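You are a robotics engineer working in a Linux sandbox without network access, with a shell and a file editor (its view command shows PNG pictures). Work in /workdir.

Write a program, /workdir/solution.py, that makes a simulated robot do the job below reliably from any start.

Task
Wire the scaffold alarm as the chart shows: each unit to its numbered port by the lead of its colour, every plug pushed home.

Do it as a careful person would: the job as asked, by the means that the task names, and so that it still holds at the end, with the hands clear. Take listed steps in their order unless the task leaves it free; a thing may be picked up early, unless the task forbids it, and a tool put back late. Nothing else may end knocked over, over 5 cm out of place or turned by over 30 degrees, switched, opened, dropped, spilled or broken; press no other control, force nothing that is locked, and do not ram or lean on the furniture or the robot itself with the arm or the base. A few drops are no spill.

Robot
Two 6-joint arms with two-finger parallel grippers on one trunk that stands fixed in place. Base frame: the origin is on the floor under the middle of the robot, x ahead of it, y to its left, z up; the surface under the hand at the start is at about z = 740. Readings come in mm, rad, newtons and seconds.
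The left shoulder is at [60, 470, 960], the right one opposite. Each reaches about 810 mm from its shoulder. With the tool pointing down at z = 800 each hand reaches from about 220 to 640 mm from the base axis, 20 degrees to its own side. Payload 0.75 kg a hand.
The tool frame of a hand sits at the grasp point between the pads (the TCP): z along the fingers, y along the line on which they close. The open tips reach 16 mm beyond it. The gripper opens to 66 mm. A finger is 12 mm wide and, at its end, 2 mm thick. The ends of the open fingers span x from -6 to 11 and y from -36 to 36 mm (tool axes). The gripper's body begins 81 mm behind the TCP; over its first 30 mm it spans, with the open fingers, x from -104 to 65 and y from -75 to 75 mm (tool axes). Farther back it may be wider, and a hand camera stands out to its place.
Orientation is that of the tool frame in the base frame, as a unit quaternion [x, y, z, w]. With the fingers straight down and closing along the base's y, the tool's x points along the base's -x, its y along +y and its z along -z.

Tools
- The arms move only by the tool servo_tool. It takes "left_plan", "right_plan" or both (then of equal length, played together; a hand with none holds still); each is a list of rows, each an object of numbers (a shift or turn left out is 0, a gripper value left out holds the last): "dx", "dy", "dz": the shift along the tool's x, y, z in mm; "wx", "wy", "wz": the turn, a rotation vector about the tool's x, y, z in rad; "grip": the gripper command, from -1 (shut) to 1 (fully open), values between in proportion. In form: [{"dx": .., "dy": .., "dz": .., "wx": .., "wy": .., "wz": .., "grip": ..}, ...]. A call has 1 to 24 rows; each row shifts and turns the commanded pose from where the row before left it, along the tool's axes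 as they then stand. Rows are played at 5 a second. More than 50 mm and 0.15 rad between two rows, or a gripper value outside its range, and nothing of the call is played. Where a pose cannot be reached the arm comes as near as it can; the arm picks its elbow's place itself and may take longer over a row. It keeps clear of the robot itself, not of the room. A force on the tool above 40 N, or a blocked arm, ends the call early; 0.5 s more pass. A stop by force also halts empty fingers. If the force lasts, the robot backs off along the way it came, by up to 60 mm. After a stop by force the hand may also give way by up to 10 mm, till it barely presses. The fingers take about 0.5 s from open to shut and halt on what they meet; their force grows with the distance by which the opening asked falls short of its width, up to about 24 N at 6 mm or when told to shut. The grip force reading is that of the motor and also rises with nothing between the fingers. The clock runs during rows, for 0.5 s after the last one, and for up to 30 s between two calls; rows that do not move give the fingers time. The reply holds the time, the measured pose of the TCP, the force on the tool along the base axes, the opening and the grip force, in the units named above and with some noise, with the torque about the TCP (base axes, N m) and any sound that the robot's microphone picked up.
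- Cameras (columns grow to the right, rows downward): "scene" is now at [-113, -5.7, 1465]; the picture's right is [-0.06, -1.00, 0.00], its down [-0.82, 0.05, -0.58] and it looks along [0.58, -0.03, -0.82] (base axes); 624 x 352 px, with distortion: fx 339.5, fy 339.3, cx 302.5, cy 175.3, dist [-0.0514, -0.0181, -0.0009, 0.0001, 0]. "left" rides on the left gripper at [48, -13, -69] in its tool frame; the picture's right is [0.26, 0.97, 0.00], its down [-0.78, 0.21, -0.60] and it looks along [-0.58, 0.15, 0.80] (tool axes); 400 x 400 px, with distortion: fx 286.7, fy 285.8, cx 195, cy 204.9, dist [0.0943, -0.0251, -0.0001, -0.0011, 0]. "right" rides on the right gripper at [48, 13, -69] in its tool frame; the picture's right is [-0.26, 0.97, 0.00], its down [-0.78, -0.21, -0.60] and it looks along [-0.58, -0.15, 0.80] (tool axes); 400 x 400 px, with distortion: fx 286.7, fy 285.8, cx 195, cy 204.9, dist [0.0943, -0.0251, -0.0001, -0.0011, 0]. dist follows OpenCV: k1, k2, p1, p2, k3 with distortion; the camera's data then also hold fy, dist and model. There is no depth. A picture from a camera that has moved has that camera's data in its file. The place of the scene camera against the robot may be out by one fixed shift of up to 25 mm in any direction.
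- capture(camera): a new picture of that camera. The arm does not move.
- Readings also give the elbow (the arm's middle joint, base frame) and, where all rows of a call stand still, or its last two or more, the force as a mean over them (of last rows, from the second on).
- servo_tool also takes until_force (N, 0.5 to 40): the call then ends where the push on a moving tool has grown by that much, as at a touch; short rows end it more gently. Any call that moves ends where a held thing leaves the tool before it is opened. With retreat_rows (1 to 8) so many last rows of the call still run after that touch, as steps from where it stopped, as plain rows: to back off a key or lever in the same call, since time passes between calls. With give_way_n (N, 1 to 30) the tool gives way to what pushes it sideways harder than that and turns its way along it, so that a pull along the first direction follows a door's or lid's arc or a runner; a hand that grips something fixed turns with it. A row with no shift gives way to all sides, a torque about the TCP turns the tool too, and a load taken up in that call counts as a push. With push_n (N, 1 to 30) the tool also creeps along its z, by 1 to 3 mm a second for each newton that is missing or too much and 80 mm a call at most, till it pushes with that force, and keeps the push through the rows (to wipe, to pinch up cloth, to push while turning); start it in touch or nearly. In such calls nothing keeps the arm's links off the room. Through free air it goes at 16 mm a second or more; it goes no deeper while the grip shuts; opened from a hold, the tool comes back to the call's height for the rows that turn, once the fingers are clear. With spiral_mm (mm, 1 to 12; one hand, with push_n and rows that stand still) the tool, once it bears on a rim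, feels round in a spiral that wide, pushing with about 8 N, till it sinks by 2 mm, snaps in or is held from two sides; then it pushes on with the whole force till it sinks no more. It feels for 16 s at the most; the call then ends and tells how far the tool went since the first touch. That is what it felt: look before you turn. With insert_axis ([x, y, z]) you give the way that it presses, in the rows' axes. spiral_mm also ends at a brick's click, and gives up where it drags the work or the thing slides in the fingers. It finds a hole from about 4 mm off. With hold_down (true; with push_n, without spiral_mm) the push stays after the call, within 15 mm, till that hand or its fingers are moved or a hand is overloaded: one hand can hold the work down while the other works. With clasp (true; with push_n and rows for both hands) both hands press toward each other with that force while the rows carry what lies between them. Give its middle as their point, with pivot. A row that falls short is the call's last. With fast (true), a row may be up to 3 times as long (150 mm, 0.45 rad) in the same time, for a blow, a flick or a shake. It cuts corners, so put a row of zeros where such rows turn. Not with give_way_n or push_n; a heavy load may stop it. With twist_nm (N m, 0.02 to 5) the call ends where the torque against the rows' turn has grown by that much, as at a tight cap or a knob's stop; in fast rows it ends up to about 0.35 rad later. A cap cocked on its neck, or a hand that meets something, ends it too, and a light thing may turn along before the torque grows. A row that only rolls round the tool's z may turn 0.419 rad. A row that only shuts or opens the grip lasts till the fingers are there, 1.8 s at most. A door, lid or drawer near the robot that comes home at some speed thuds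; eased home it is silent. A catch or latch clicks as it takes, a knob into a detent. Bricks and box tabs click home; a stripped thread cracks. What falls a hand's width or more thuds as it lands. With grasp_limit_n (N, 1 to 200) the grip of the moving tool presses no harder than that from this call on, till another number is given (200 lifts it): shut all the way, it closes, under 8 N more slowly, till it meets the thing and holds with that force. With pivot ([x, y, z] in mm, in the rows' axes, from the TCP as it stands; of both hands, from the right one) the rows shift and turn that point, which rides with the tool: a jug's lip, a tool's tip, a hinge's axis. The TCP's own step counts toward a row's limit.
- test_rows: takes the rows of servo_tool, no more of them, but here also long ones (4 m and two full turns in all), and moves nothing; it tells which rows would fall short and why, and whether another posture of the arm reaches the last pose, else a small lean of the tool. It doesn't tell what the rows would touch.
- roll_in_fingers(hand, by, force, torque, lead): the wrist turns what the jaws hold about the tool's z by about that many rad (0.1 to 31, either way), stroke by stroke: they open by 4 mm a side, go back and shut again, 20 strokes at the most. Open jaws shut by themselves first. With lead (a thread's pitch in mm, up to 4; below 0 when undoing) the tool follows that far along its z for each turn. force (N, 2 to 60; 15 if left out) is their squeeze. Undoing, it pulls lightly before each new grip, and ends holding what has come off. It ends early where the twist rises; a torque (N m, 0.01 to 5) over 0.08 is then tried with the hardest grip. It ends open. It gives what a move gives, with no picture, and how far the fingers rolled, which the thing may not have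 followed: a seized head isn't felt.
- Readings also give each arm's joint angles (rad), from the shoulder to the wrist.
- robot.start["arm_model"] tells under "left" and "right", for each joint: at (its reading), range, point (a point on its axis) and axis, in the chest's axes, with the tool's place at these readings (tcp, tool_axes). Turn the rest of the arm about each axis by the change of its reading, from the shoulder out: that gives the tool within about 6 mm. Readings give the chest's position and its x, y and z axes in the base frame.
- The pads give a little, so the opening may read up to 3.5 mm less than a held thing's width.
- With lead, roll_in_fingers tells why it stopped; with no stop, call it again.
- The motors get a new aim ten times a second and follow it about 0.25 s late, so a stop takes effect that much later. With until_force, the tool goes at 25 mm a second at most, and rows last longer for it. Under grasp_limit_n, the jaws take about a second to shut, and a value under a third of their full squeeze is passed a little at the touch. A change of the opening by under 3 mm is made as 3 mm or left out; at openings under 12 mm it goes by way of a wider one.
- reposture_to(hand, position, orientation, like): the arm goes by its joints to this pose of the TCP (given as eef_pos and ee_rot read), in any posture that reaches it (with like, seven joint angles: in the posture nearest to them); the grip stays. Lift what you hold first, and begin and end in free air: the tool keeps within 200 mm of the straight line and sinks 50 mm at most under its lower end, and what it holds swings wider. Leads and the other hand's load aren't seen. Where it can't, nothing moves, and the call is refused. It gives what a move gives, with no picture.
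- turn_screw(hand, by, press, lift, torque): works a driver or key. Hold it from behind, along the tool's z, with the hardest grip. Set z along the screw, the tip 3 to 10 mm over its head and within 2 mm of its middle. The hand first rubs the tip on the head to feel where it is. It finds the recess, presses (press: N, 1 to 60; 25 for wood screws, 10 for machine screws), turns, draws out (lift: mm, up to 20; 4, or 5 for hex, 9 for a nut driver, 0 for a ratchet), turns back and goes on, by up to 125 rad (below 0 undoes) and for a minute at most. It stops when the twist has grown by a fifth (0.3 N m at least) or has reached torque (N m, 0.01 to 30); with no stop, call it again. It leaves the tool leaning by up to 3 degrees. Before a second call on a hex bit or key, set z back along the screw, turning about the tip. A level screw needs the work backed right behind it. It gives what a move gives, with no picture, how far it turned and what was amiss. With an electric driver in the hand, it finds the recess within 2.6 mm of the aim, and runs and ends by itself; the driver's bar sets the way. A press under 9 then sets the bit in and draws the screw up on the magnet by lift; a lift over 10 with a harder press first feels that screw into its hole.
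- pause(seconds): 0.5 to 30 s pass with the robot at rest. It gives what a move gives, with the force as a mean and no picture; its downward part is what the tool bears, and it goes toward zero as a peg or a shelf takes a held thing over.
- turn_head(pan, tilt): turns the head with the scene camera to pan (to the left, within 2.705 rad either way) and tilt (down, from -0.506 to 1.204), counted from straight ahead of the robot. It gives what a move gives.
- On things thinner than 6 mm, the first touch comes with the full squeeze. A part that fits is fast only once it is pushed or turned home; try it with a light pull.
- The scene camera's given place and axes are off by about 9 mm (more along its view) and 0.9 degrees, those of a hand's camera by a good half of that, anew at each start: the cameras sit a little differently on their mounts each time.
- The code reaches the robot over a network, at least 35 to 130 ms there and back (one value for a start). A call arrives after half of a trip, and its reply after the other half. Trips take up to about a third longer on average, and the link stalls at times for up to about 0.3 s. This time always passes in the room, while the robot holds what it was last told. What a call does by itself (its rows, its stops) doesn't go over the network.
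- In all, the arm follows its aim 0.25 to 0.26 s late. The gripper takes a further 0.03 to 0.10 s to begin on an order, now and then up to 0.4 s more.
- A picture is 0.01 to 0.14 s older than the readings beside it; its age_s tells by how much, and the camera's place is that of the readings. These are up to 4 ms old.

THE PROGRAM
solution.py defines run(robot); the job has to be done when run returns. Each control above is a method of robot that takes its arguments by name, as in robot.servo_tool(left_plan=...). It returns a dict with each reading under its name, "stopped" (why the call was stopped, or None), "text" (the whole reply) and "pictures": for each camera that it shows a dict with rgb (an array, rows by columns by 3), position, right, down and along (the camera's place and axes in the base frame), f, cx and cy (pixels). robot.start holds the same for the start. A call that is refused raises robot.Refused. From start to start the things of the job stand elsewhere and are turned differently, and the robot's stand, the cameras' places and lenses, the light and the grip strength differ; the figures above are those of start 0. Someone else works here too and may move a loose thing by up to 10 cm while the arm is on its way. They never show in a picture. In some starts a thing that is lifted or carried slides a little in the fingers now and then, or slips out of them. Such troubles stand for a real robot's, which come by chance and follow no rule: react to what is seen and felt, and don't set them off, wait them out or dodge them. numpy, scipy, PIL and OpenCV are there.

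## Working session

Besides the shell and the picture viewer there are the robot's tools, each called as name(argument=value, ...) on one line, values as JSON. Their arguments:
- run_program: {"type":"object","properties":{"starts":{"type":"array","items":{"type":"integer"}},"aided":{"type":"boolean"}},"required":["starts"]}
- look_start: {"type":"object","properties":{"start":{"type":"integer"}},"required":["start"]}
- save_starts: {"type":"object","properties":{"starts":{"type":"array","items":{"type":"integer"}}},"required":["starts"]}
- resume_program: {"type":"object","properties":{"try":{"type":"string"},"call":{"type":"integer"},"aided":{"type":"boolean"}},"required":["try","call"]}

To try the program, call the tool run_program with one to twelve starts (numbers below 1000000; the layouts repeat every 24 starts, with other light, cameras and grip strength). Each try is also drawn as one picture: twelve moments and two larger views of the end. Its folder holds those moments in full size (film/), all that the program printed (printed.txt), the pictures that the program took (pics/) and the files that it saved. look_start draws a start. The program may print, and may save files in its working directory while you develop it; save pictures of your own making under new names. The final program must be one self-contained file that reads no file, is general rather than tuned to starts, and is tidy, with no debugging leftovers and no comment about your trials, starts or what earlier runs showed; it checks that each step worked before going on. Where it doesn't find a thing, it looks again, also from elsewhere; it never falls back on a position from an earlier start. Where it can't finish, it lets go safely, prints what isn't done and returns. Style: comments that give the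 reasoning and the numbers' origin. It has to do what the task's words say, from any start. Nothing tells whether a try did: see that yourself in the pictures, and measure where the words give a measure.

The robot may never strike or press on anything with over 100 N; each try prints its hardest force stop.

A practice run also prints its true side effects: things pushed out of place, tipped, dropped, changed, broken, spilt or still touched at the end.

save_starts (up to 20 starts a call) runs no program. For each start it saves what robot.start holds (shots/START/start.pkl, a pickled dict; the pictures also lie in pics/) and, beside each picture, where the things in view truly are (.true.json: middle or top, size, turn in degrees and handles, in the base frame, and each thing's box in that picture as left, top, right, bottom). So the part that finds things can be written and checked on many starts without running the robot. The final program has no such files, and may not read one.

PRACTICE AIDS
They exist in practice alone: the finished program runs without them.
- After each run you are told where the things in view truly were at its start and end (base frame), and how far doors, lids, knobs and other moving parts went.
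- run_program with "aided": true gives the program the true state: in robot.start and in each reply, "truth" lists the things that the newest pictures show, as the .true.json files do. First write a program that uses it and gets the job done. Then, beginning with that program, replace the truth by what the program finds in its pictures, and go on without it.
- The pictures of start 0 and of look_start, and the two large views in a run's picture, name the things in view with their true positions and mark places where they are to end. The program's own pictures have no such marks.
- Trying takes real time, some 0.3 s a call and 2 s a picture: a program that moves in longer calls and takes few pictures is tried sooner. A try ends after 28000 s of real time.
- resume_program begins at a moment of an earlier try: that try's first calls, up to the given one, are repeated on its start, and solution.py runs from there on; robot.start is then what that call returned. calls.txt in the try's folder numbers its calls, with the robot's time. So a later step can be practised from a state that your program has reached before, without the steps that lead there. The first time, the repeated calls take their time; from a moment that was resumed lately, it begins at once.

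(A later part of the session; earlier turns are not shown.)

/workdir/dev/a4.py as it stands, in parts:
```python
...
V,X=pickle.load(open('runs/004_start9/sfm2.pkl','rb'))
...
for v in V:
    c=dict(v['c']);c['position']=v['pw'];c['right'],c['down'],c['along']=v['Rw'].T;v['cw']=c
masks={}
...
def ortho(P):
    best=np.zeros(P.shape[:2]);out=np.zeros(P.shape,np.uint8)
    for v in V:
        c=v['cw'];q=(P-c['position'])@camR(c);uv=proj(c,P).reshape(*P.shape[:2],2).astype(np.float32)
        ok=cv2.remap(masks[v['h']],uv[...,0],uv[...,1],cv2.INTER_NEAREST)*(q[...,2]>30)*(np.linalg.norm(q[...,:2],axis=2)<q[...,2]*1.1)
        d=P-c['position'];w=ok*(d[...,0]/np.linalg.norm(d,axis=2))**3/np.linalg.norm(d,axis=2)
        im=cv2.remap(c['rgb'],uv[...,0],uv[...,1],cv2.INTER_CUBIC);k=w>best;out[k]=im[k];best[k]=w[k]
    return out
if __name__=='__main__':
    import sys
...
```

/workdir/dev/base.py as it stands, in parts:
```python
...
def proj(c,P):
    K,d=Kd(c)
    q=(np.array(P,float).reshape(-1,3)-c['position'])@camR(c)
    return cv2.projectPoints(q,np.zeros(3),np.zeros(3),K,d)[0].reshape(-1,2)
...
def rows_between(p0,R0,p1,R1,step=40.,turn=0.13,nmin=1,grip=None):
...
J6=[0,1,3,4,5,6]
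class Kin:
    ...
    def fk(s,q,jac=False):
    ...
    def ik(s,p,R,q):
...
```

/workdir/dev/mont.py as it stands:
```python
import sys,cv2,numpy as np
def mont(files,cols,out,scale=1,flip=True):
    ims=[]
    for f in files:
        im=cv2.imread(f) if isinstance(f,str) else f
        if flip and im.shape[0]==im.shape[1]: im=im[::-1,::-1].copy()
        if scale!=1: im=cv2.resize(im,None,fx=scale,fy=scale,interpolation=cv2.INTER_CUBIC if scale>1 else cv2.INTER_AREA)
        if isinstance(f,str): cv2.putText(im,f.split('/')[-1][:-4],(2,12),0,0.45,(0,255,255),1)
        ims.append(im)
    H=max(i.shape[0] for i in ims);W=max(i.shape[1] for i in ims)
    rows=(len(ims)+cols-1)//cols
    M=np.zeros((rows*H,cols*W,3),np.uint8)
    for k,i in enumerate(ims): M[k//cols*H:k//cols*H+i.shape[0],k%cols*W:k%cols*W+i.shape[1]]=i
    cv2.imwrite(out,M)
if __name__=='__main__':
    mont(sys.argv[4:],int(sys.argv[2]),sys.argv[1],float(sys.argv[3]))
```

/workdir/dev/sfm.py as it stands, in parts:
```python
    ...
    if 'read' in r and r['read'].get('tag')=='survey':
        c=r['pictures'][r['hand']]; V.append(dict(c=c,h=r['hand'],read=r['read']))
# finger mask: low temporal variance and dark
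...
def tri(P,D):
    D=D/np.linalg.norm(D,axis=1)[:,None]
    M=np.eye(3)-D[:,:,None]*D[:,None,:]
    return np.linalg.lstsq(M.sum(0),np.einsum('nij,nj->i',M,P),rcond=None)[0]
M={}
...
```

View /workdir/m1.png

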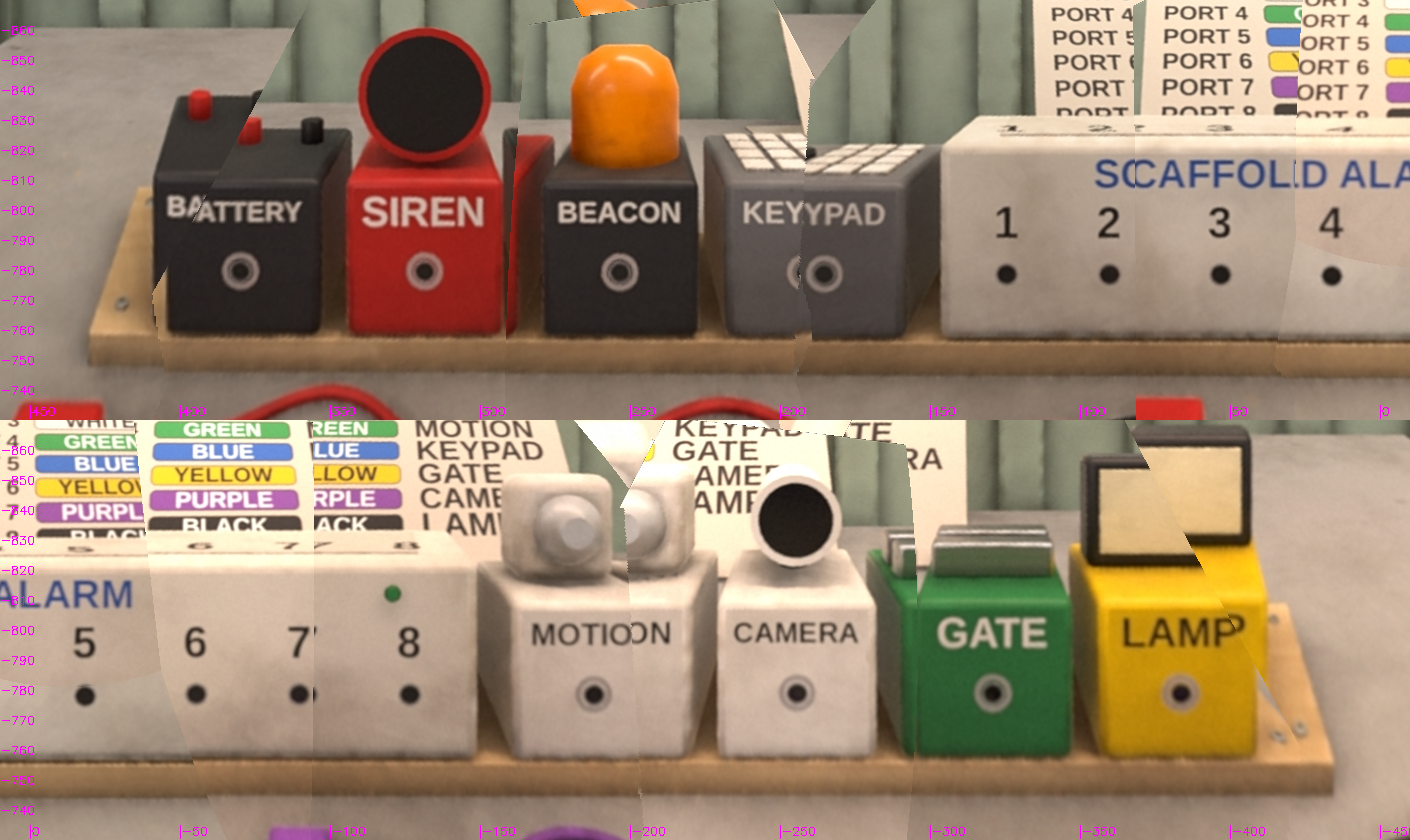

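```bash
cd /workdir; cat > dev/a5.py <<'EOF'
exec(open('dev/a4.py').read().split("if __name__")[0])
from scipy.optimize import least_squares
def tri(P,D):
    D=D/np.linalg.norm(D,axis=1)[:,None]
    M=np.eye(3)-D[:,:,None]*D[:,None,:]
    return np.linalg.lstsq(M.sum(0),np.einsum('nij,nj->i',M,P),rcond=None)[0]
ys=[385,321,257,193]+[126-36*i for i in range(8)]+[-193,-257,-321,-385]
out=[]
for y in ys:
    X0=np.array([504+y*0.004,y,776.]);P=[];D=[]
    for v in V:
        c=v['cw'];d=X0-c['position']
        if d[0]/np.linalg.norm(d)<0.5 or np.linalg.norm(d)>260: continue
        yy,zz=np.meshgrid(np.arange(-40,41)/4,np.arange(-40,41)/4)
        G=X0+np.stack([yy*0,yy,zz],2);uv=proj(c,G).reshape(81,81,2).astype(np.float32)
        if cv2.remap(masks[v['h']],uv[...,0],uv[...,1],cv2.INTER_NEAREST)[20:60,20:60].min()==0 or (d@c['along'])/np.linalg.norm(d)<0.6: continue
        g=cv2.remap(c['rgb'].astype(np.float32).mean(2),uv[...,0],uv[...,1],cv2.INTER_LINEAR)
        r=np.hypot(yy,zz)[18:63,18:63];k=(r<2.8)/(r<2.8).sum()-((r>3.6)&(r<5.4))/((r>3.6)&(r<5.4)).sum()
        s=cv2.filter2D(g,-1,k.astype(np.float32))[20:61,20:61];i,j=np.unravel_index(s.argmin(),s.shape)
        P.append(c['position']);D.append(G[i+20,j+20]-c['position'])
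    P=np.array(P);D=np.array(D);X1=tri(P,D);e=np.linalg.norm(np.cross(X1-P,D/np.linalg.norm(D,axis=1)[:,None]),axis=1)
    out.append(X1);print(len(P),X1,e.max().round(2))
out=np.array(out);print(np.diff(out[:,1]))
A=np.c_[np.ones(16),out[:,1]];cx=np.linalg.lstsq(A,out[:,0],rcond=None)[0];cz=np.linalg.lstsq(A,out[:,2],rcond=None)[0];yc=out[:,1].mean();print(cx,cz,yc)
o=[]
for y0 in (460,10):
    y,z=np.meshgrid(y0-np.arange(1410)/3,90-np.arange(390)/3)
    im=ortho(np.stack([cx[0]+cx[1]*(y+yc),y+yc,z+cz[0]+cz[1]*y],2))[...,::-1].copy()
    for yy in range(y0//50*50,y0-470,-50): cv2.putText(im,'|%d'%yy,(int((y0-yy)*3)-2,385),0,0.4,(255,0,255),1)
    for zz in range(-30,90,10): cv2.putText(im,'_%d'%zz,(0,int((90-zz)*3)),0,0.4,(255,0,255),1)
    o.append(im)
cv2.imwrite('m1.png',np.vstack(o))
Y=X.copy();Y[:,0]-=cx[0]+cx[1]*X[:,1];Y[:,1]-=yc;Y[:,2]-=cz[0]+cz[1]*X[:,1]
for y in ys[:4]+ys[-4:]:
    k=(abs(Y[:,1]-y)<28)&(Y[:,0]>-15)&(Y[:,0]<70)&(Y[:,2]>30)
    print(y,Y[k][np.argsort(-Y[k,2])[:4]].round().astype(int).tolist())
k=(abs(Y[:,1])<150)&(Y[:,0]>70)&(Y[:,0]<300)&(Y[:,2]>30);print('chart',np.linalg.lstsq(np.c_[np.ones(k.sum()),Y[k,1:]],Y[k,0],rcond=None)[0],Y[k].min(0),Y[k].max(0))
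EOF
python3 dev/a5.py
```

```text
-420 26 502.3 | -360 43 502.9 | -300 42 503.0 | -240 21 503.5 | -120 10 504.0 | -60 49 504.0 | 0 60 504.3 | 60 27 504.2 | 120 11 504.2 | 180 45 504.6 | 240 49 504.7 | 300 55 504.7 | 360 35 505.3 | [738.47 743.76 747.13 748.36 751.36]
4 [505.7  383.49 774.75] 0.17
4 [504.97 318.61 775.1 ] 0.17
5 [504.82 253.89 775.16] 0.11
3 [504.45 189.03 775.34] 0.15
3 [504.5  125.25 775.25] 0.0
4 [504.36  89.25 775.25] 0.0
6 [504.22  53.25 775.25] 0.0
7 [504.07  17.25 775.25] 0.0
7 [503.93 -18.75 775.25] 0.0
6 [503.78 -54.75 775.25] 0.0
4 [503.65 -90.77 775.19] 0.16
4 [ 503.61 -126.74  775.13] 0.18
2 [ 503.23 -190.75  775.25] 0.0
5 [ 503.1  -255.81  775.25] 0.16
4 [ 502.99 -320.83  775.48] 0.15
4 [ 502.02 -385.53  775.8 ] 0.33
[-64.88 -64.72 -64.86 -63.78 -36.   -36.   -36.   -36.   -36.   -36.02 -35.97 -64.01 -65.06 -65.02 -64.69]
[503.97   0.  ] [775.25  -0.  ] -0.8685198447419822
385 []
321 [[9, 312, 42], [9, 325, 38], [4, 295, 32]]
257 [[38, 252, 73], [34, 255, 72], [32, 245, 68], [26, 260, 62]]
193 []
-193 []
-257 [[7, -276, 32]]
-321 [[17, -298, 48], [45, -299, 45], [31, -297, 44], [1, -294, 35]]
-385 [[29, -403, 72], [32, -368, 42], [11, -365, 31]]
chart [218.63  -0.08   0.57] [ 131.6  -149.02   30.34] [299.66 113.43 143.78]<string>:19: RuntimeWarning: overflow encountered in cast
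```

View /workdir/m1.png

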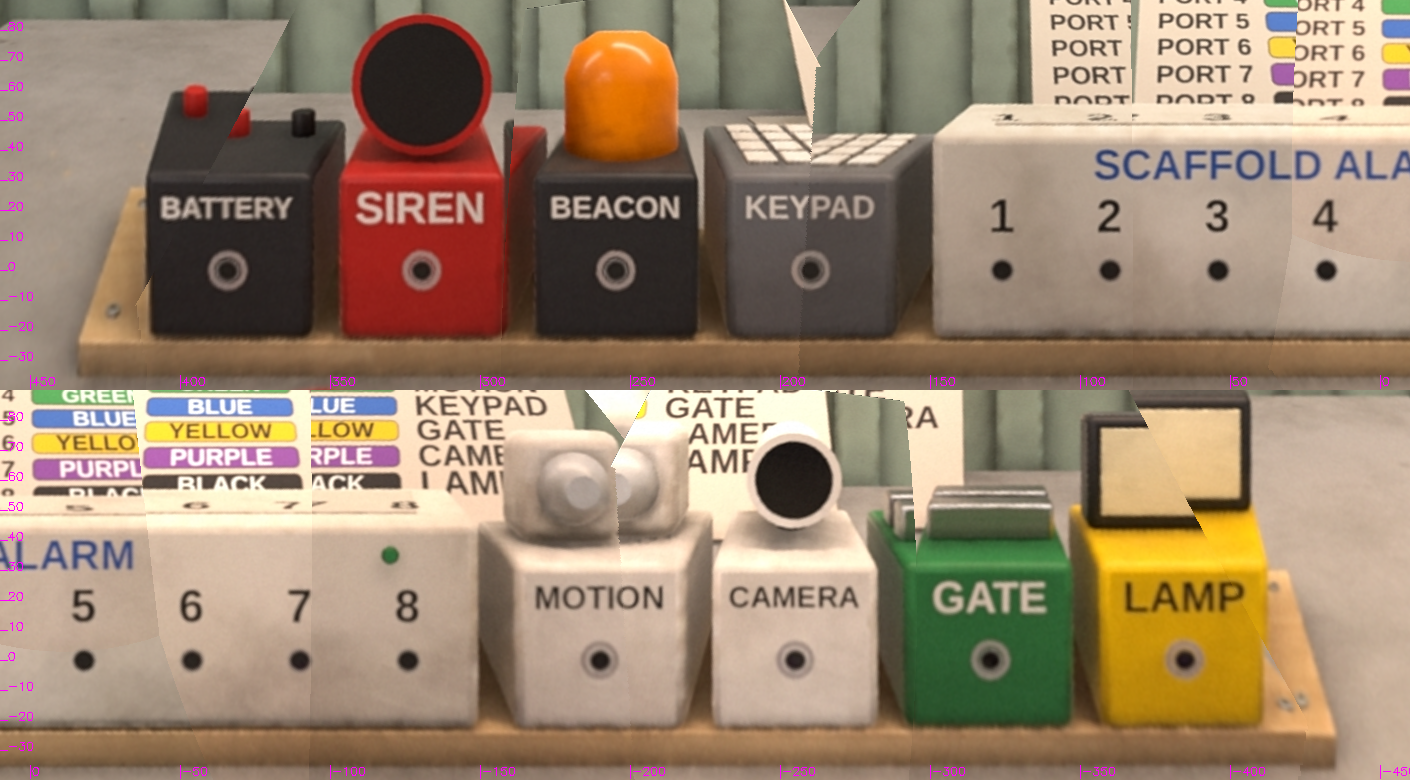

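```bash
cd /workdir
cat > dev/a6.py <<'EOF'
exec(open('dev/a4.py').read().split("if __name__")[0])
import json
o=[]
def view(v,C,head,w=70,hh=36,s=6):
    a=np.array([np.cos(head),np.sin(head),0]);c=v['cw'];d=C-c['position'];d/=np.linalg.norm(d);b=np.cross(d,a);b/=np.linalg.norm(b)
    u,t=np.meshgrid((np.arange(w*s)-w*s/2)/s,(np.arange(hh*s)-hh*s/2)/s)
    G=C+u[...,None]*a+t[...,None]*b;uv=proj(c,G).reshape(*u.shape,2).astype(np.float32)
    im=cv2.remap(c['rgb'],uv[...,0],uv[...,1],cv2.INTER_CUBIC)[...,::-1].copy()
    for k in range(-30,31,10): cv2.putText(im,'|%d'%k,(int(w*s/2+k*s)-1,hh*s-3),0,0.35,(255,0,255),1)
    cv2.putText(im,'%.0f %.0f'%(np.degrees(np.arccos(d@a)),np.degrees(np.arcsin(-d[2]))),(2,12),0,.4,(0,0,0),1)
    return im
for C,hd in (((430,381,747.7),84),((468,72,747.7),-90),((392,20,747.7),-96)):
    C=np.array(C,float);sc=[]
    for v in V:
        c=v['cw'];d=C-c['position'];uv=proj(c,C)[0]
        if d@c['along']>0.7*np.linalg.norm(d) and 30<uv.min() and uv.max()<370 and masks[v['h']][int(uv[1]),int(uv[0])]: sc.append((abs(d[1])/np.linalg.norm(d)+np.linalg.norm(d)/300,len(sc),v))
    for _,_,v in sorted(sc)[:3]: o.append(view(v,C,np.radians(hd)))
import sys;sys.path.insert(0,'dev');from mont import mont
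L=pickle.load(open('runs/004_start9/log.pkl','rb'))
F=[r for r in L if 'read' in r and r['hand']=='left'][-5:]
for r in (F[4],F[1],F[2]):
    print(r['read']['left_gripper_width'])
    im=r['pictures']['left']['rgb'][::-1,::-1,::-1];im=(255*(im/255.)**0.55).astype(np.uint8)
    o.append(cv2.resize(im[180:288,90:300] if r is not F[4] else im[180:288,90:330][:,:],(420,216) if r is not F[4] else (420,189),interpolation=cv2.INTER_CUBIC))
mont(o,3,'m1.png',flip=False)
import collections
T=[t for s in range(24) for t in json.load(open(f'shots/{s}/pics/000_scene.true.json'))['things'] if 'plug' in t['name']]
print(collections.Counter((t.get('tilt'),t['centre'][2]) for t in T))
EOF
python3 dev/a6.py 2>&1 | tail -5
```

```text
-420 26 502.3 | -360 43 502.9 | -300 42 503.0 | -240 21 503.5 | -120 10 504.0 | -60 49 504.0 | 0 60 504.3 | 60 27 504.2 | 120 11 504.2 | 180 45 504.6 | 240 49 504.7 | 300 55 504.7 | 360 35 505.3 | [738.47 743.76 747.13 748.36 751.36]
65.8
26.0
13.0
Counter({(90, 746.0): 231, (90, 747.0): 3, (89, 747.0): 3, (84, 748.0): 1, (88, 747.0): 1, (83, 748.0): 1})
```

View /workdir/m1.png

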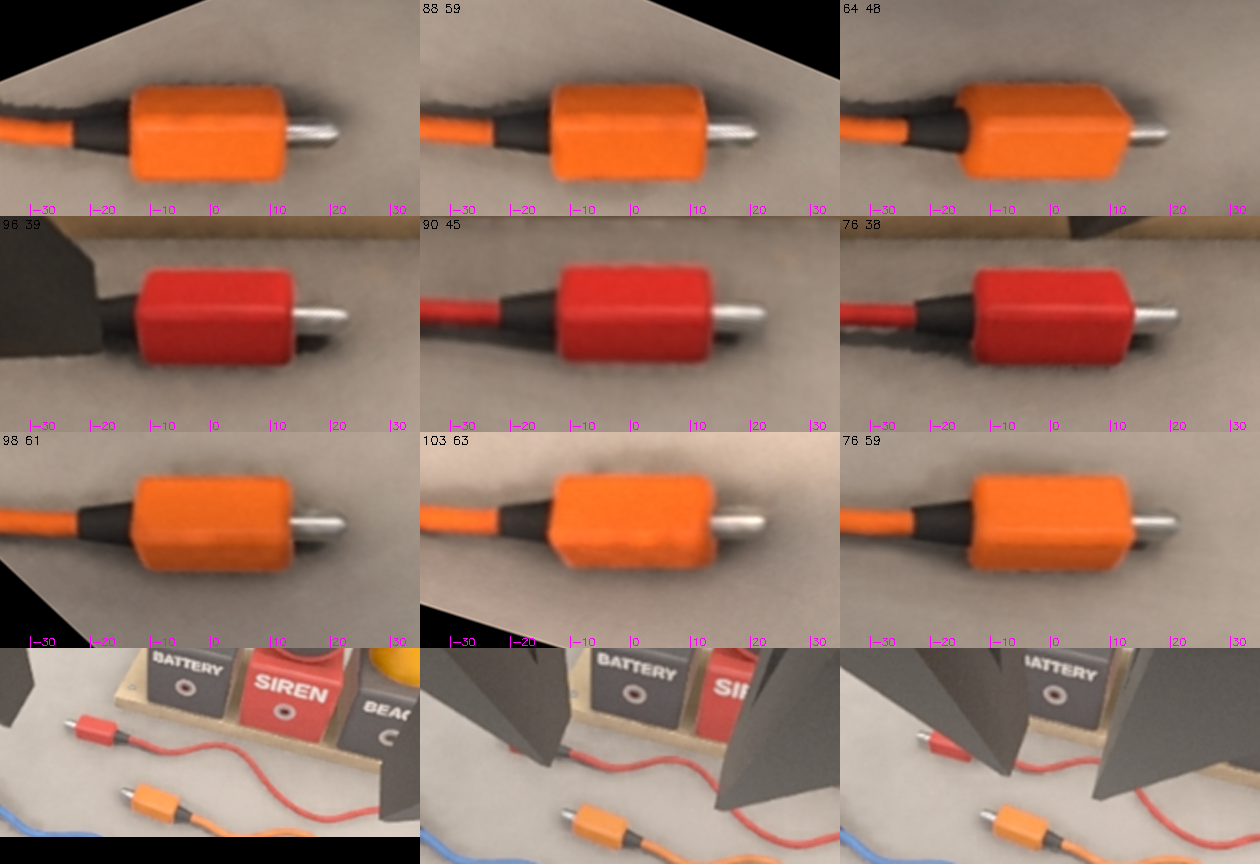

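```bash
cd /workdir
cat > dev/arm0.py <<'EOF'
def ori(yaw,tilt,roll=0):
    return Rot.from_euler('ZXY',[yaw,roll,-tilt],degrees=True).as_matrix()@np.diag([-1.,1,-1])
def rv(R): return cv2.Rodrigues(R)[0].ravel()
def ex(w): return cv2.Rodrigues(np.array(w,float))[0]
LOG=[]
class Arm:
    def __init__(s,robot,side):
        s.robot=robot;s.side=side;st=robot.start
        s.kin=Kin(st['arm_model'][side],np.array(st['chest position']))
        s.off=np.zeros(6);s.read(st);s.qc=s.q.copy();s.cmd=s.kin.fk(s.q)
        s.lo=np.array([-4,-14,-12,-10,-8,-6])/1e3;s.hi=np.array([4,24,12,6,8,8])/1e3
    def read(s,r):
        s.r=r;q=np.array(r[s.side+'_joint angles'])[J6];p,R=pose(r,s.side)
        p0,R0,J=s.kin.fk(q,True)
        A=np.r_[np.eye(6)/0.6e-3,J[:3]/0.15,J[3:]/1e-3];b=np.r_[np.zeros(6),(p-p0)/0.15,rv(R@R0.T)/1e-3]
        s.q=q+np.linalg.lstsq(A,b,rcond=None)[0]
    def pose(s): return s.kin.fk(s.q+s.off)
    def send(s,qs,grip=None,**k):
        rows=[];p0,R0=s.cmd
        for q in qs:
            p,R=s.kin.fk(q);rows+=rows_between(p0,R0,p,R,48,0.145,grip=grip);p0,R0=p,R
        q0=s.q.copy()
        while rows:
            r=s.robot.servo_tool(**{s.side+'_plan':rows[:24]},**k);rows=rows[24:]
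            if r['stopped']: print('STOP',r['stopped']);break
        s.cmd=(p0,R0);s.qc=qs[-1].copy();s.read(r);r['qc']=s.qc;r['q']=s.q;LOG.append(r)
        for l in r['text'].split('\n'):
            if not l.startswith(('t:','left_','right_','chest','head')): print('   >>',l)
        return r
    def learn(s,dirn):
        lag=s.q-s.qc
        s.lo=np.where(dirn>0,0.3*s.lo+0.7*lag,np.minimum(s.lo,lag));s.hi=np.where(dirn<0,0.3*s.hi+0.7*lag,np.maximum(s.hi,lag))
    def move(s,p,R,speed=30,grip=None,learn=True,**k):
        p=np.array(p,float);p0,R0=s.pose();w=rv(R0.T@R)
        n=int(np.ceil(1.5*max(np.linalg.norm(p-p0)/speed,np.linalg.norm(w)/0.12)))+1
        q=s.q+s.off;lag=s.q-s.qc;qs=[];dirn=np.zeros(6);ref=q.copy()
        for t in (1-np.cos(np.pi*np.arange(1,n+1)/n))/2:
            q=s.kin.ik(p0+(p-p0)*t,R0@ex(w*t),q)
            mv=np.abs(q-ref)>1e-3;dirn=np.where(mv,np.sign(q-ref),dirn);ref=np.where(mv,q,ref)
            lag=np.where(dirn>0,s.lo,np.where(dirn<0,s.hi,lag));qs.append(q-s.off-lag)
        q0=s.q.copy();r=s.send(qs,grip,**k)
        if learn: s.learn(dirn*(np.abs(s.q-q0)>1.5e-3))
        return r
    def settle(s,p,R,tol=0.5,n=5,tag=''):
        out=[]
        for i in range(n+1):
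            pm,Rm=s.pose();e=np.linalg.norm(pm-p);out.append((pm-p).round(1).tolist())
            if e<tol or i==n: break
            s.move(p,R,speed=10)
        print(tag,out,np.degrees(rv(Rm@R.T)).round(1))
    def grip(s,g,n=3,**k): return s.send([s.qc]*n,grip=g,**k)
    def cap(s,cam=None):
        r=s.robot.capture(camera=cam or s.side);r['read']=s.r;r['q']=s.q;r['hand']=s.side;LOG.append(r);return r
EOF
cat > dev/e3.py <<'EOF'
def run(robot):
    LOG.append(robot.start)
    L=Arm(robot,'left');Rr=Arm(robot,'right')
    L.off=np.array([7,1,5,-1,-42,7])/1e3;Rr.off=np.array([-13,1,2,33,-18,-7])/1e3
    Rr.move([300,-400,1000],ori(0,0))
    try:
        for C,hd,sy,tilt in (((430,381,741.3),84,253.9,25),((392,20,741.3),-96,89.25,25)):
            C=np.array(C,float);R=ori(hd,tilt);a=np.array([np.cos(np.radians(hd)),np.sin(np.radians(hd)),0])
            up=np.array([0,0,1.])
            tip=C+up*2.5-a*2+R[:,2]*0
            P=tip-R@[6,0,16]
            P=P+a*(a@(C-a*2-(P+R@[2,0,10])))
            L.move(P+up*80,R,grip=0.0);L.move(P+up*25,R);L.settle(P+up*25,R,tag='hover');L.cap()
            L.move(P+up*6,R,speed=8);L.settle(P+up*6,R,tag='low');L.move(P,R,speed=4,learn=False);print('at',L.pose()[0]-P,L.r['left_contact_force']);L.cap()
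            r=L.grip(-1,5);print('width',r['left_gripper_width'],r['left_finger_force']);L.cap()
            pg,Rg=L.pose();pin=Rg.T@(C+up*6.5+a*22-pg);print('pin in tool',pin)
            L.move(P+up*35,R,speed=10);L.cap()
            R2=ori(0,tilt);S=np.array([504.5,sy,775.25]);x=np.array([1.,0,0])
            L.move(S-x*45-R2@pin,R2);L.settle(S-x*45-R2@pin,R2,tag='45');L.cap()
            for d in (25,12,4):
                L.move(S-x*d-R2@pin,R2,speed=8);L.settle(S-x*d-R2@pin,R2,tag=str(d));L.cap()
            for d in (0,-3,-6,-9,-12,-15,-18,-22):
                if d==0: q0=L.qc.copy();qd0=L.kin.ik(S-x*4-R2@pin,R2,L.q)
                qd=L.kin.ik(S-x*d-R2@pin,R2,L.q);r=L.send([q0+qd-qd0])
                p,Rm=L.pose();print(d,'pin',p+Rm@pin-S,np.degrees(rv(Rm@R2.T)).round(1),r['left_contact_force'],r['left_ft_torque'],((L.q-L.qc)*1e3).round(),r['left_gripper_width'])
                if d in (-6,-22): L.cap()
            L.move(*L.pose(),learn=False);L.grip(-0.3);L.cap()
            p,Rm=L.pose();L.move(p+[-25,0,30],Rm,speed=10);L.grip(1);L.cap()
            L.move(p+[-60,0,70],Rm)
    finally:
        pickle.dump(LOG,open('log.pkl','wb'))
EOF
cat dev/base.py dev/arm0.py dev/e3.py > solution.py
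```

```text
(no output)
```

run_program(starts=[9])

```text
start 9: the program ran to its end; ended at 136 s after 131 calls; force stops 0; side effects: none; picture: runs/005_start9/film.png
truly, at the start (base frame, mm): red lead middle [469.0, 254.0, 743.0]; red plug middle [471.0, 436.0, 746.0], turned -45.0 degrees; red plug middle [468.0, 72.0, 746.0], turned -43.0 degrees; white lead middle [275.0, 214.0, 743.0]; white plug middle [268.0, 396.0, 746.0], turned -43.0 degrees; white plug middle [281.0, 33.0, 746.0], turned -46.0 degrees; orange lead middle [411.0, 201.0, 743.0]; orange plug middle [430.0, 381.0, 746.0], turned -51.0 degrees; orange plug middle [392.0, 20.0, 746.0], turned -51.0 degrees; blue lead middle [363.0, 309.0, 743.0]; blue plug middle [407.0, 486.0, 746.0], turned -58.0 degrees; blue plug middle [319.0, 133.0, 746.0], turned -60.0 degrees; green lead middle [337.0, -246.0, 743.0]; green plug middle [346.0, -64.0, 746.0], turned -54.0 degrees; green plug middle [329.0, -427.0, 746.0], turned -51.0 degrees; purple lead middle [458.0, -269.0, 743.0]
truly, at the end (base frame, mm): red lead middle [469.0, 254.0, 743.0]; red plug middle [471.0, 436.0, 746.0], turned -44.0 degrees; red plug middle [468.0, 72.0, 746.0], turned 139.0 degrees; white lead middle [274.0, 214.0, 743.0]; white plug middle [268.0, 396.0, 746.0], turned -40.0 degrees; white plug middle [281.0, 33.0, 746.0], turned -50.0 degrees; orange lead middle [384.0, 164.0, 747.0]; orange plug middle [477.0, 255.0, 751.0], turned 35.0 degrees; orange plug middle [474.0, 92.0, 757.0], turned 89.0 degrees; blue lead middle [340.0, 299.0, 743.0]; blue plug middle [402.0, 472.0, 746.0], turned 32.0 degrees; blue plug middle [302.0, 124.0, 746.0], turned 105.0 degrees;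 green lead middle [337.0, -246.0, 743.0]; green plug middle [346.0, -64.0, 746.0], turned -54.0 degrees; green plug middle [329.0, -427.0, 746.0], turned -51.0 degrees; purple lead middle [458.0, -269.0, 743.0]
0.8, 0.1, 0.2], [0.2, -1.3, 1.1], [-0.2, -0.5, -0.7], [-0.3, -0.3, -0.7], [-0.4, 1.4, -1.1]] [0.1 0.5 0. ]
   >> left joints allow a turn about the tool's z of: [4.189, -1.92]
   >> left joints allow a turn about the tool's z of: [4.189, -1.92]
   >> left joints allow a turn about the tool's z of: [4.189, -1.92]
   >> left joints allow a turn about the tool's z of: [4.189, -1.92]
   >> left joints allow a turn about the tool's z of: [4.189, -1.92]
   >> left joints allow a turn about the tool's z of: [4.189, -1.92]
4 [[0.4, -0.1, 2.0], [-0.2, 0.7, -1.2], [0.9, -0.1, -0.9], [-0.1, -0.5, 0.8], [-2.3, 2.8, -2.5], [0.1, 0.5, 0.6]] [0.2 0.2 0.3]
   >> left joints allow a turn about the tool's z of: [4.189, -1.92]
0 pin [-1.31 -0.73  0.59] [ 0.4 -0.1 -0.4] [-7.6, 9.3, 1.6] [-0.05, -0.07, -0.02] [  7. -28.  16.  -5.  -4.   3.] 0.0
   >> left joints allow a turn about the tool's z of: [4.189, -1.92]
-3 pin [ 1.65 -1.1   0.74] [ 0.3 -0.2 -0.4] [-8.6, 7.9, 2.9] [-0.21, -0.11, -0.1] [  7. -29.  18.  -6.  -7.   5.] 0.0
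   >> left joints allow a turn about the tool's z of: [4.189, -1.92]
-6 pin [ 5.02 -1.37  1.45] [ 0.2 -0.2 -0.3] [-8.6, 9.4, 2.2] [-0.21, -0.15, -0.13] [  7. -30.  16.  -5.  -6.   5.] 0.0
   >> left joints allow a turn about the tool's z of: [4.189, -1.92]
-9 pin [7.21 0.37 0.27] [ 0.4 -0.1 -0.3] [-8.2, 8.9, 3.1] [-0.08, -0.09, -0.06] [  6. -32.  24.  -8.  -9.   7.] 0.0
   >> left joints allow a turn about the tool's z of: [4.189, -1.92]
-12 pin [10.3  -0.15 -0.05] [ 0.3 -0.2 -0.3] [-8.5, 9.5, 2.6] [-0.21, -0.16, -0.13] [  6. -31.  24.  -8. -11.   8.] 0.0
   >> left joints allow a turn about the tool's z of: [4.014, -1.92]
-15 pin [13.2  -1.11 -0.87] [ 0.3 -0.2 -0.4] [-9.4, 9.7, 2.1] [-0.18, -0.17, -0.16] [  8. -28.  22. -10. -12.  11.] 0.0
   >> left joints allow a turn about the tool's z of: [4.014, -1.92]
-18 pin [15.01 -1.32 -0.76] [ 0.3 -0.1 -0.4] [-10.8, 9.9, 2.2] [-0.17, -0.18, -0.12] [ 10. -29.  23.  -9. -10.  10.] 0.0
   >> left joints allow a turn about the tool's z of: [4.014, -1.92]
-22 pin [15.76 -2.23 -1.47] [ 0.6  0.2 -0.5] [-16.6, 13.2, 4.8] [-0.18, -0.14, -0.17] [ 15. -30.  25.  -5.  -3.  10.] 0.0
   >> left joints allow a turn about the tool's z of: [4.014, -1.92]
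   >> left joints allow a turn about the tool's z of: [4.014, -1.92]
   >> left joints allow a turn about the tool's z of: [4.189, -1.92]
   >> left joints allow a turn about the tool's z of: [4.189, -1.92]
   >> left joints allow a turn about the tool's z of: [4.189, -1.92]
```

```bash
cd /workdir; sed -i "s/('t:','left_','right_','chest','head')/('t:','left_','right_','chest','head','left joints','right joints')/" dev/arm0.py; grep -v 'joints allow' runs/005_start9/printed.txt | head -32 | cut -c1-200;  python3 dev/mont.py m1.png 5 0.8 $(ls runs/005_start9/pics/*left.png | grep -v 000_ | head -15)
```

```text
hover [[0.0, -1.5, 1.3], [0.1, -0.8, -0.3], [1.7, -0.3, 0.6], [-0.2, -0.7, 1.0], [-0.1, -0.0, -0.7], [-0.8, -2.0, -1.0]] [-0.4  0.2  0.5]
low [[1.2, 0.7, -0.5], [-1.2, -0.0, -1.3], [-0.1, -0.9, 1.4], [1.4, 1.1, 0.8], [0.4, -1.4, 0.2], [-0.8, 0.4, -0.8]] [ 0.1  0.2 -0.2]
at [ 0.37 -0.67  0.66] [-6.7, 2.1, 2.9]
width 11.9 31.5
pin in tool [-18.92   1.98  23.44]
45 [[1.1, -0.1, 2.3], [1.6, -1.0, 0.6], [-0.5, 1.5, -1.2], [1.4, -1.3, 0.6], [-0.9, -1.3, -0.5], [-0.4, -0.6, -0.0]] [-0.1 -0.1  0.2]
25 [[0.1, 0.8, 0.5], [0.9, 0.2, 0.2], [0.1, 0.4, -0.6], [-0.9, -0.2, -0.3], [-0.4, 0.6, 0.4], [1.7, 0.4, 0.9]] [0.1 0.  0.3]
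12 [[-1.3, 3.4, -0.7], [0.3, 0.0, -0.6], [-0.4, -0.6, 0.1], [-0.5, -0.5, 0.1], [0.3, -0.5, 0.7], [-0.3, 0.5, 0.8]] [ 0.2 -0.2  0.2]
4 [[-0.4, -0.6, -0.8], [2.1, -0.0, -0.2], [1.1, 0.3, 0.9], [-0.4, 0.0, 0.8], [0.1, -0.8, 0.7], [-1.4, 0.2, -1.0]] [ 0.1  0.4 -0.2]
0 pin [-4.85  1.11 -3.74] [ 0.2  0.7 -0.3] [-7.3, 4.4, 2.9] [-0.07, -0.1, -0.1] [  4. -14.   5.  15.   0. -13.] 11.9
-3 pin [-1.24  0.88 -3.22] [ 0.1  0.6 -0.3] [-7.2, 4.1, 2.8] [-0.21, -0.17, -0.12] [  3. -15.   4.  17.  -1. -15.] 11.9
-6 pin [-0.31  0.38 -4.77] [ 0.3  0.9 -0.2] [-12.0, 6.3, 3.7] [-0.22, -0.16, -0.19] [  7. -13.   5.  19.   3. -13.] 11.9
-9 pin [-0.11 -0.18 -6.32] [ 0.4  1.3 -0.2] [-16.4, 5.8, 4.5] [-0.2, -0.17, -0.14] [ 11. -13.   8.  22.   7. -12.] 11.9
-12 pin [-0.01 -0.61 -8.1 ] [ 0.5  1.6 -0.1] [-20.7, 7.2, 6.3] [-0.21, -0.12, -0.13] [ 16. -12.  14.  20.   8.  -4.] 11.9
-15 pin [  0.01  -1.25 -10.33] [ 0.7  2.1 -0.1] [-26.4, 9.3, 7.4] [-0.24, -0.12, -0.22] [ 20. -10.  16.  26.  13.  -6.] 11.9
-18 pin [  0.26  -1.8  -11.9 ] [ 0.8  2.4 -0.1] [-31.3, 9.0, 8.6] [-0.23, -0.16, -0.15] [24. -9. 19. 29. 16. -4.] 11.9
-22 pin [  0.24  -2.41 -14.27] [ 1.   2.8 -0.2] [-36.1, 8.3, 10.7] [-0.19, -0.06, -0.19] [30. -9. 27. 28. 17. -1.] 11.9
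hover [[-1.3, 0.7, -3.0], [-1.3, 0.4, -3.5], [0.5, -2.0, 1.1], [-1.1, 1.1, -0.2], [-0.1, 1.9, -1.4], [0.1, 0.5, 0.6]] [-0.   0.1  0.2]
low [[1.3, -0.1, 0.8], [0.3, 0.8, -3.2], [-1.6, 1.6, -4.0], [-0.5, 0.7, 1.9], [0.8, 0.3, 2.4], [1.0, 0.3, -1.6]] [-0.1 -0.1 -0.1]
at [ 1.71 -2.06  2.27] [-1.0, 2.1, 4.4]
width 1.9 31.1
pin in tool [-15.47  -1.44  23.47]
45 [[0.7, -0.6, 0.5], [0.6, -0.2, 1.4], [0.3, 0.4, 0.4], [1.0, 0.0, -1.0], [-0.7, -1.0, -0.3], [-0.2, 0.0, 0.5]] [-0.1 -0.1 -0. ]
STOP stopped in row 2 (left hand): the held thing left the tool; the commanded pose is now the measured one
   >> stopped in row 2 (left hand): the held thing left the tool; the commanded pose is now the measured one
25 [[-3.7, -0.9, -1.9], [2.1, 1.1, -0.5], [-1.3, -1.5, 5.4], [-2.3, -1.4, 4.6], [0.4, 0.4, 0.4], [0.7, 0.2, 0.5]] [ 0.  -0.1 -0.2]
12 [[0.7, 1.2, -0.6], [0.8, 0.1, 0.2], [0.2, -1.3, 1.1], [-0.2, -0.5, -0.7], [-0.3, -0.3, -0.7], [-0.4, 1.4, -1.1]] [0.1 0.5 0. ]
4 [[0.4, -0.1, 2.0], [-0.2, 0.7, -1.2], [0.9, -0.1, -0.9], [-0.1, -0.5, 0.8], [-2.3, 2.8, -2.5], [0.1, 0.5, 0.6]] [0.2 0.2 0.3]
0 pin [-1.31 -0.73  0.59] [ 0.4 -0.1 -0.4] [-7.6, 9.3, 1.6] [-0.05, -0.07, -0.02] [  7. -28.  16.  -5.  -4.   3.] 0.0
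-3 pin [ 1.65 -1.1   0.74] [ 0.3 -0.2 -0.4] [-8.6, 7.9, 2.9] [-0.21, -0.11, -0.1] [  7. -29.  18.  -6.  -7.   5.] 0.0
-6 pin [ 5.02 -1.37  1.45] [ 0.2 -0.2 -0.3] [-8.6, 9.4, 2.2] [-0.21, -0.15, -0.13] [  7. -30.  16.  -5.  -6.   5.] 0.0
-9 pin [7.21 0.37 0.27] [ 0.4 -0.1 -0.3] [-8.2, 8.9, 3.1] [-0.08, -0.09, -0.06] [  6. -32.  24.  -8.  -9.   7.] 0.0
```

View /workdir/m1.png

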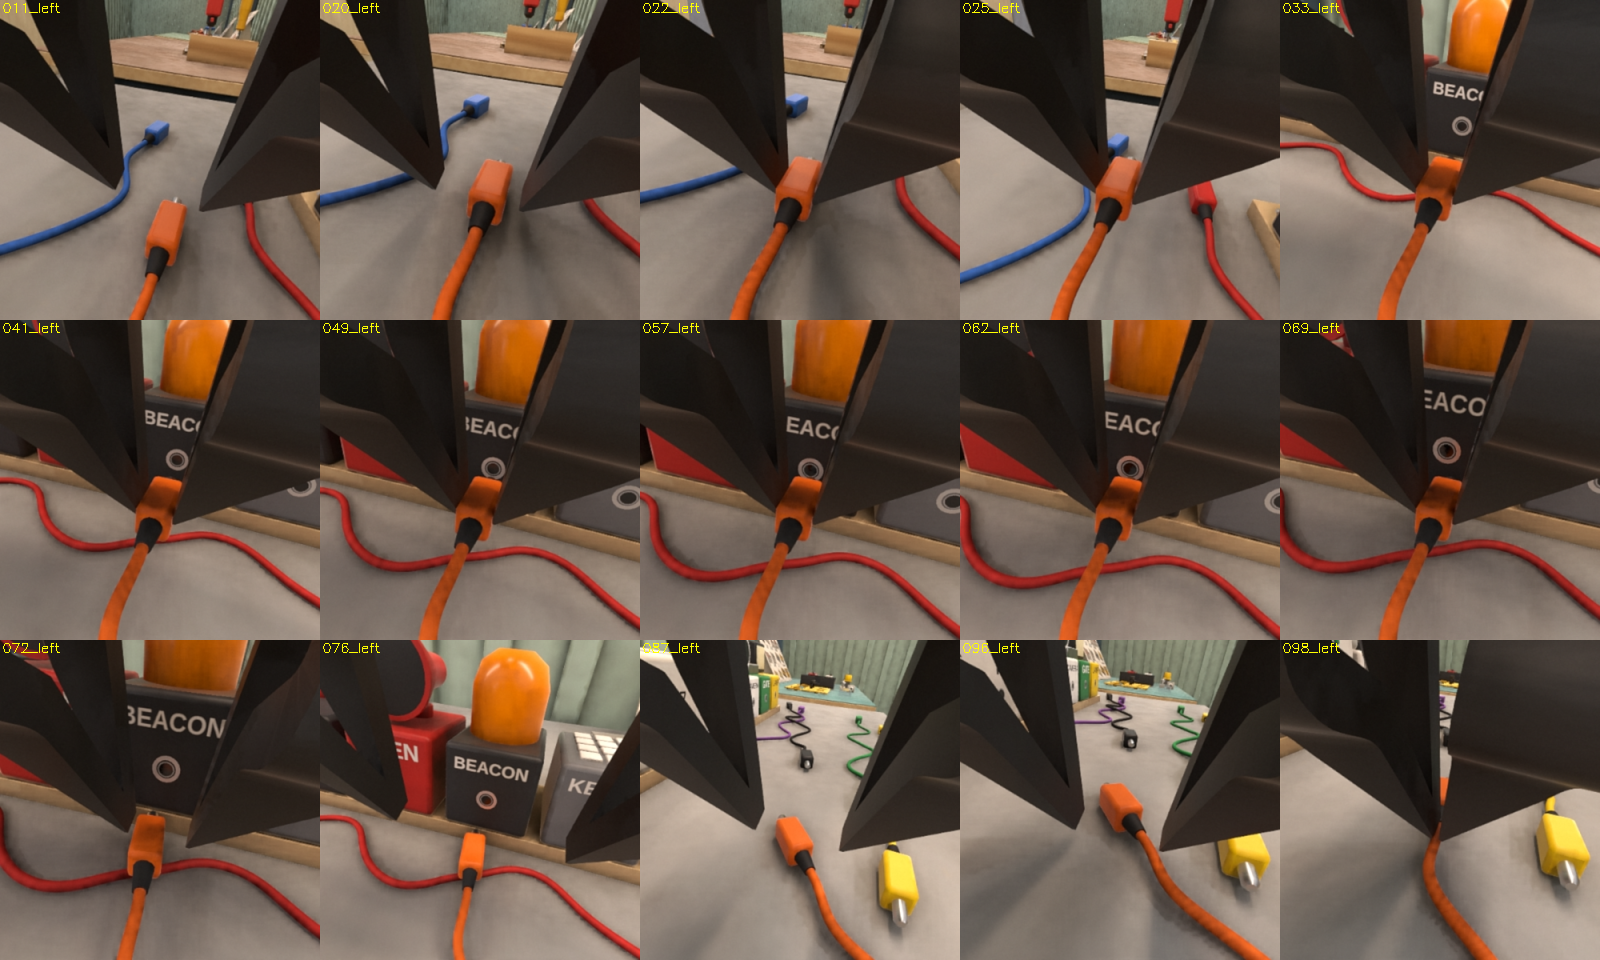

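```bash
cd /workdir
cat > dev/a7.py <<'EOF'
exec(open('dev/base.py').read())
np.set_printoptions(precision=1,linewidth=200)
L=pickle.load(open('runs/005_start9/log.pkl','rb'))
M=[r for r in L if 'qc' in r][1:]
f=lambda v:' '.join('%6.1f'%x for x in v)
for a,b in list(zip(M[:-1],M[1:]))[22:56]:
    print('%.1f'%(b['t']-a['t']),'dq',f((b['q']-a['q'])*1e3),'| lag',f((b['q']-b['qc'])*1e3),'| dc',f((b['qc']-a['qc'])*1e3))
print(np.degrees(b['q']))
EOF
python3 dev/a7.py
```

```text
0.9 dq   -1.3    2.6   -4.5   10.1   -0.2   -8.9 | lag    2.6  -13.5    2.9    3.5    4.3   -3.4 | dc    0.6    1.2   -1.1    3.9   -6.3   -1.6
1.0 dq    0.3    0.3    3.8   -4.8   -4.1    3.2 | lag   -2.5  -12.3   -6.3    7.5    1.3   -6.8 | dc    5.4   -0.8   13.0   -8.7   -1.1    6.6
0.9 dq    2.7   -1.9    2.3   -2.1    0.4    7.0 | lag   -1.4   23.0   -3.2    5.1   -4.9   -2.2 | dc    1.6  -37.3   -0.8    0.3    6.5    2.4
1.0 dq   -1.4   -1.5   -0.9    1.9    3.6    2.0 | lag    4.3   20.8    6.0    1.7   -3.9    4.1 | dc   -7.2    0.8  -10.1    5.3    2.6   -4.4
0.9 dq   -1.3    3.5   -9.6    7.0    7.2  -10.4 | lag    2.7  -12.5   -1.3    8.2    4.2   -2.5 | dc    0.3   36.8   -2.3    0.5   -1.0   -3.8
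1.4 dq  -21.9   18.6  -29.7   29.1    1.8  -50.5 | lag    0.5  -15.8    9.4   -2.1   -4.7    2.9 | dc  -19.7   22.0  -40.4   39.5   10.7  -55.9
1.0 dq    4.2    5.5  -10.4    1.9    1.6   -0.2 | lag   -1.7  -12.4    4.9   -3.0   -3.6    5.5 | dc    6.4    2.1   -6.0    2.8    0.5   -2.8
1.0 dq   -0.5   -3.1    1.2   15.5   -1.7  -16.4 | lag   -2.1   22.6   -7.4   11.1    3.6   -7.2 | dc   -0.1  -38.2   13.5    1.4   -8.9   -3.8
0.9 dq    0.1   -0.2    0.5   -1.4    0.1    0.4 | lag   -2.4   21.8   -7.7   23.1    3.0  -19.5 | dc    0.5    0.6    0.8  -13.5    0.7   12.7
1.0 dq    1.9   -0.7    1.8  -23.0   -1.5   25.3 | lag   -0.8   20.2   -6.3   12.1    0.9   -6.5 | dc    0.3    0.8    0.3  -12.0    0.6   12.3
0.9 dq    0.6   -0.8    0.3   -0.7    6.8    1.2 | lag    4.0  -15.5    7.3   -4.7    0.2   10.8 | dc   -4.2   35.0  -13.2   16.1    7.6  -16.1
1.2 dq  -12.2   18.8  -30.6   34.7    1.4  -54.5 | lag    5.4  -13.5    7.2   -5.4   -2.4    5.9 | dc  -13.6   16.8  -30.5   35.5    4.0  -49.6
1.0 dq   -5.6    2.1   -7.8   14.1    1.8    7.1 | lag    0.7   26.9   -0.7    7.9   -1.7   -8.2 | dc   -1.0  -38.3    0.1    0.8    1.1   21.2
1.0 dq    2.0   -4.7    4.4   -7.0    1.8  -25.8 | lag   -4.6   25.0  -11.2   21.8    0.8  -16.2 | dc    7.4   -2.9   14.9  -20.9   -0.7  -17.8
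1.0 dq    5.1   -2.5    8.8  -27.4   -4.9   43.6 | lag   -1.0   21.9   -4.8   -1.2    1.4    3.9 | dc    1.5    0.7    2.4   -4.5   -5.5   23.6
0.9 dq   -2.4    2.5   -8.3   30.7    5.0  -24.3 | lag    2.4  -14.7    4.3    4.4    0.7   -0.4 | dc   -5.9   39.1  -17.4   25.1    5.7  -20.1
1.0 dq   -0.7    1.3    3.4    5.0    0.1  -12.2 | lag    2.2  -14.0   -5.9   19.8    4.9  -18.5 | dc   -0.4    0.6   13.6  -10.3   -4.0    6.0
0.9 dq   -3.7    7.1   -3.9    6.8   -0.6  -12.2 | lag    4.0  -14.3    4.8   14.9    0.4  -13.3 | dc   -5.6    7.3  -14.6   11.7    3.9  -17.4
0.8 dq   -5.0    5.0  -12.0   10.5    1.9  -14.3 | lag    3.2  -14.8    3.8   16.7   -0.7  -14.8 | dc   -4.1    5.5  -11.0    8.7    3.0  -12.9
0.7 dq   -0.2    7.4   -9.8   10.4    7.1  -10.9 | lag    7.0  -13.0    5.0   18.5    3.3  -12.9 | dc   -4.1    5.6  -11.1    8.6    3.1  -12.8
0.8 dq    0.3    6.1   -7.8   12.0    6.7  -11.8 | lag   11.2  -12.6    8.4   22.0    6.8  -12.1 | dc   -4.0    5.6  -11.2    8.5    3.2  -12.6
0.8 dq    0.5    6.2   -6.0    6.9    4.2   -4.9 | lag   15.7  -12.1   13.7   20.5    7.7   -4.5 | dc   -4.0    5.7  -11.3    8.4    3.3  -12.5
0.8 dq    0.6    8.1   -9.6   13.7    8.8  -14.2 | lag   20.2   -9.7   15.5   25.8   13.1   -6.3 | dc   -3.9    5.7  -11.4    8.4    3.4  -12.4
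0.7 dq    0.2    6.3   -8.1   11.2    6.7  -10.1 | lag   24.2   -9.2   18.9   28.8   16.3   -4.1 | dc   -3.9    5.8  -11.5    8.3    3.5  -12.2
0.8 dq    0.3    7.8   -7.5   10.2    5.2  -12.6 | lag   29.5   -9.2   26.9   28.0   16.7   -0.6 | dc   -5.1    7.7  -15.4   10.9    4.8  -16.1
0.8 dq    0.3    0.1   -0.6    0.2    1.5   -0.0 | lag   29.8   -9.0   26.2   28.3   18.3   -0.6 | dc    0.0    0.0    0.0    0.0    0.0    0.0
2.0 dq    0.7   -0.9    0.8   -0.5    2.2    1.6 | lag   30.5   -9.9   27.1   27.8   20.5    1.0 | dc    0.0    0.0    0.0    0.0    0.0    0.0
2.0 dq   37.9 -119.3   82.0   20.0   38.4   19.4 | lag    0.7   24.8   -9.7    5.1   -2.5   -4.8 | dc   67.7 -154.1  118.7   42.7   61.4   25.2
1.8 dq    0.2   -0.3   -0.5    0.0    1.6    0.0 | lag    1.0   24.5  -10.1    5.2   -0.9   -4.8 | dc    0.0    0.0    0.0    0.0    0.0    0.0
1.4 dq   50.2 -165.5   98.3   31.1   77.0    1.9 | lag   -3.0   19.7   -9.1    8.1   -2.8   -6.6 | dc   54.1 -160.7   97.3   28.2   78.9    3.7
5.0 dq  147.9  389.2 -632.4  892.1  252.9 -2140.1 | lag   -1.1  -16.6   17.1   -1.9  -11.6   -2.1 | dc  146.1  425.5 -658.6  902.1  261.7 -2144.6
1.4 dq    1.7  106.0    9.5   53.4  -97.6  -64.6 | lag    1.5  -11.1   -9.5   -8.5    6.4    8.0 | dc   -1.0  100.5   36.1   60.1 -115.5  -74.6
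0.9 dq   -0.8    0.2    3.2    8.7   -5.7   -6.8 | lag    4.1   26.3   -6.9   -6.3    1.7    7.6 | dc   -3.4  -37.3    0.6    6.5   -1.0   -6.4
1.0 dq   -0.9   -0.6  -15.8   -1.0   14.6    1.3 | lag    5.1   30.8    0.4   -7.9    1.5   10.5 | dc   -1.8   -5.1  -23.0    0.6   14.8   -1.7
[ 46.3  43.8  79.8  28.3  45.3 -68.5]
```

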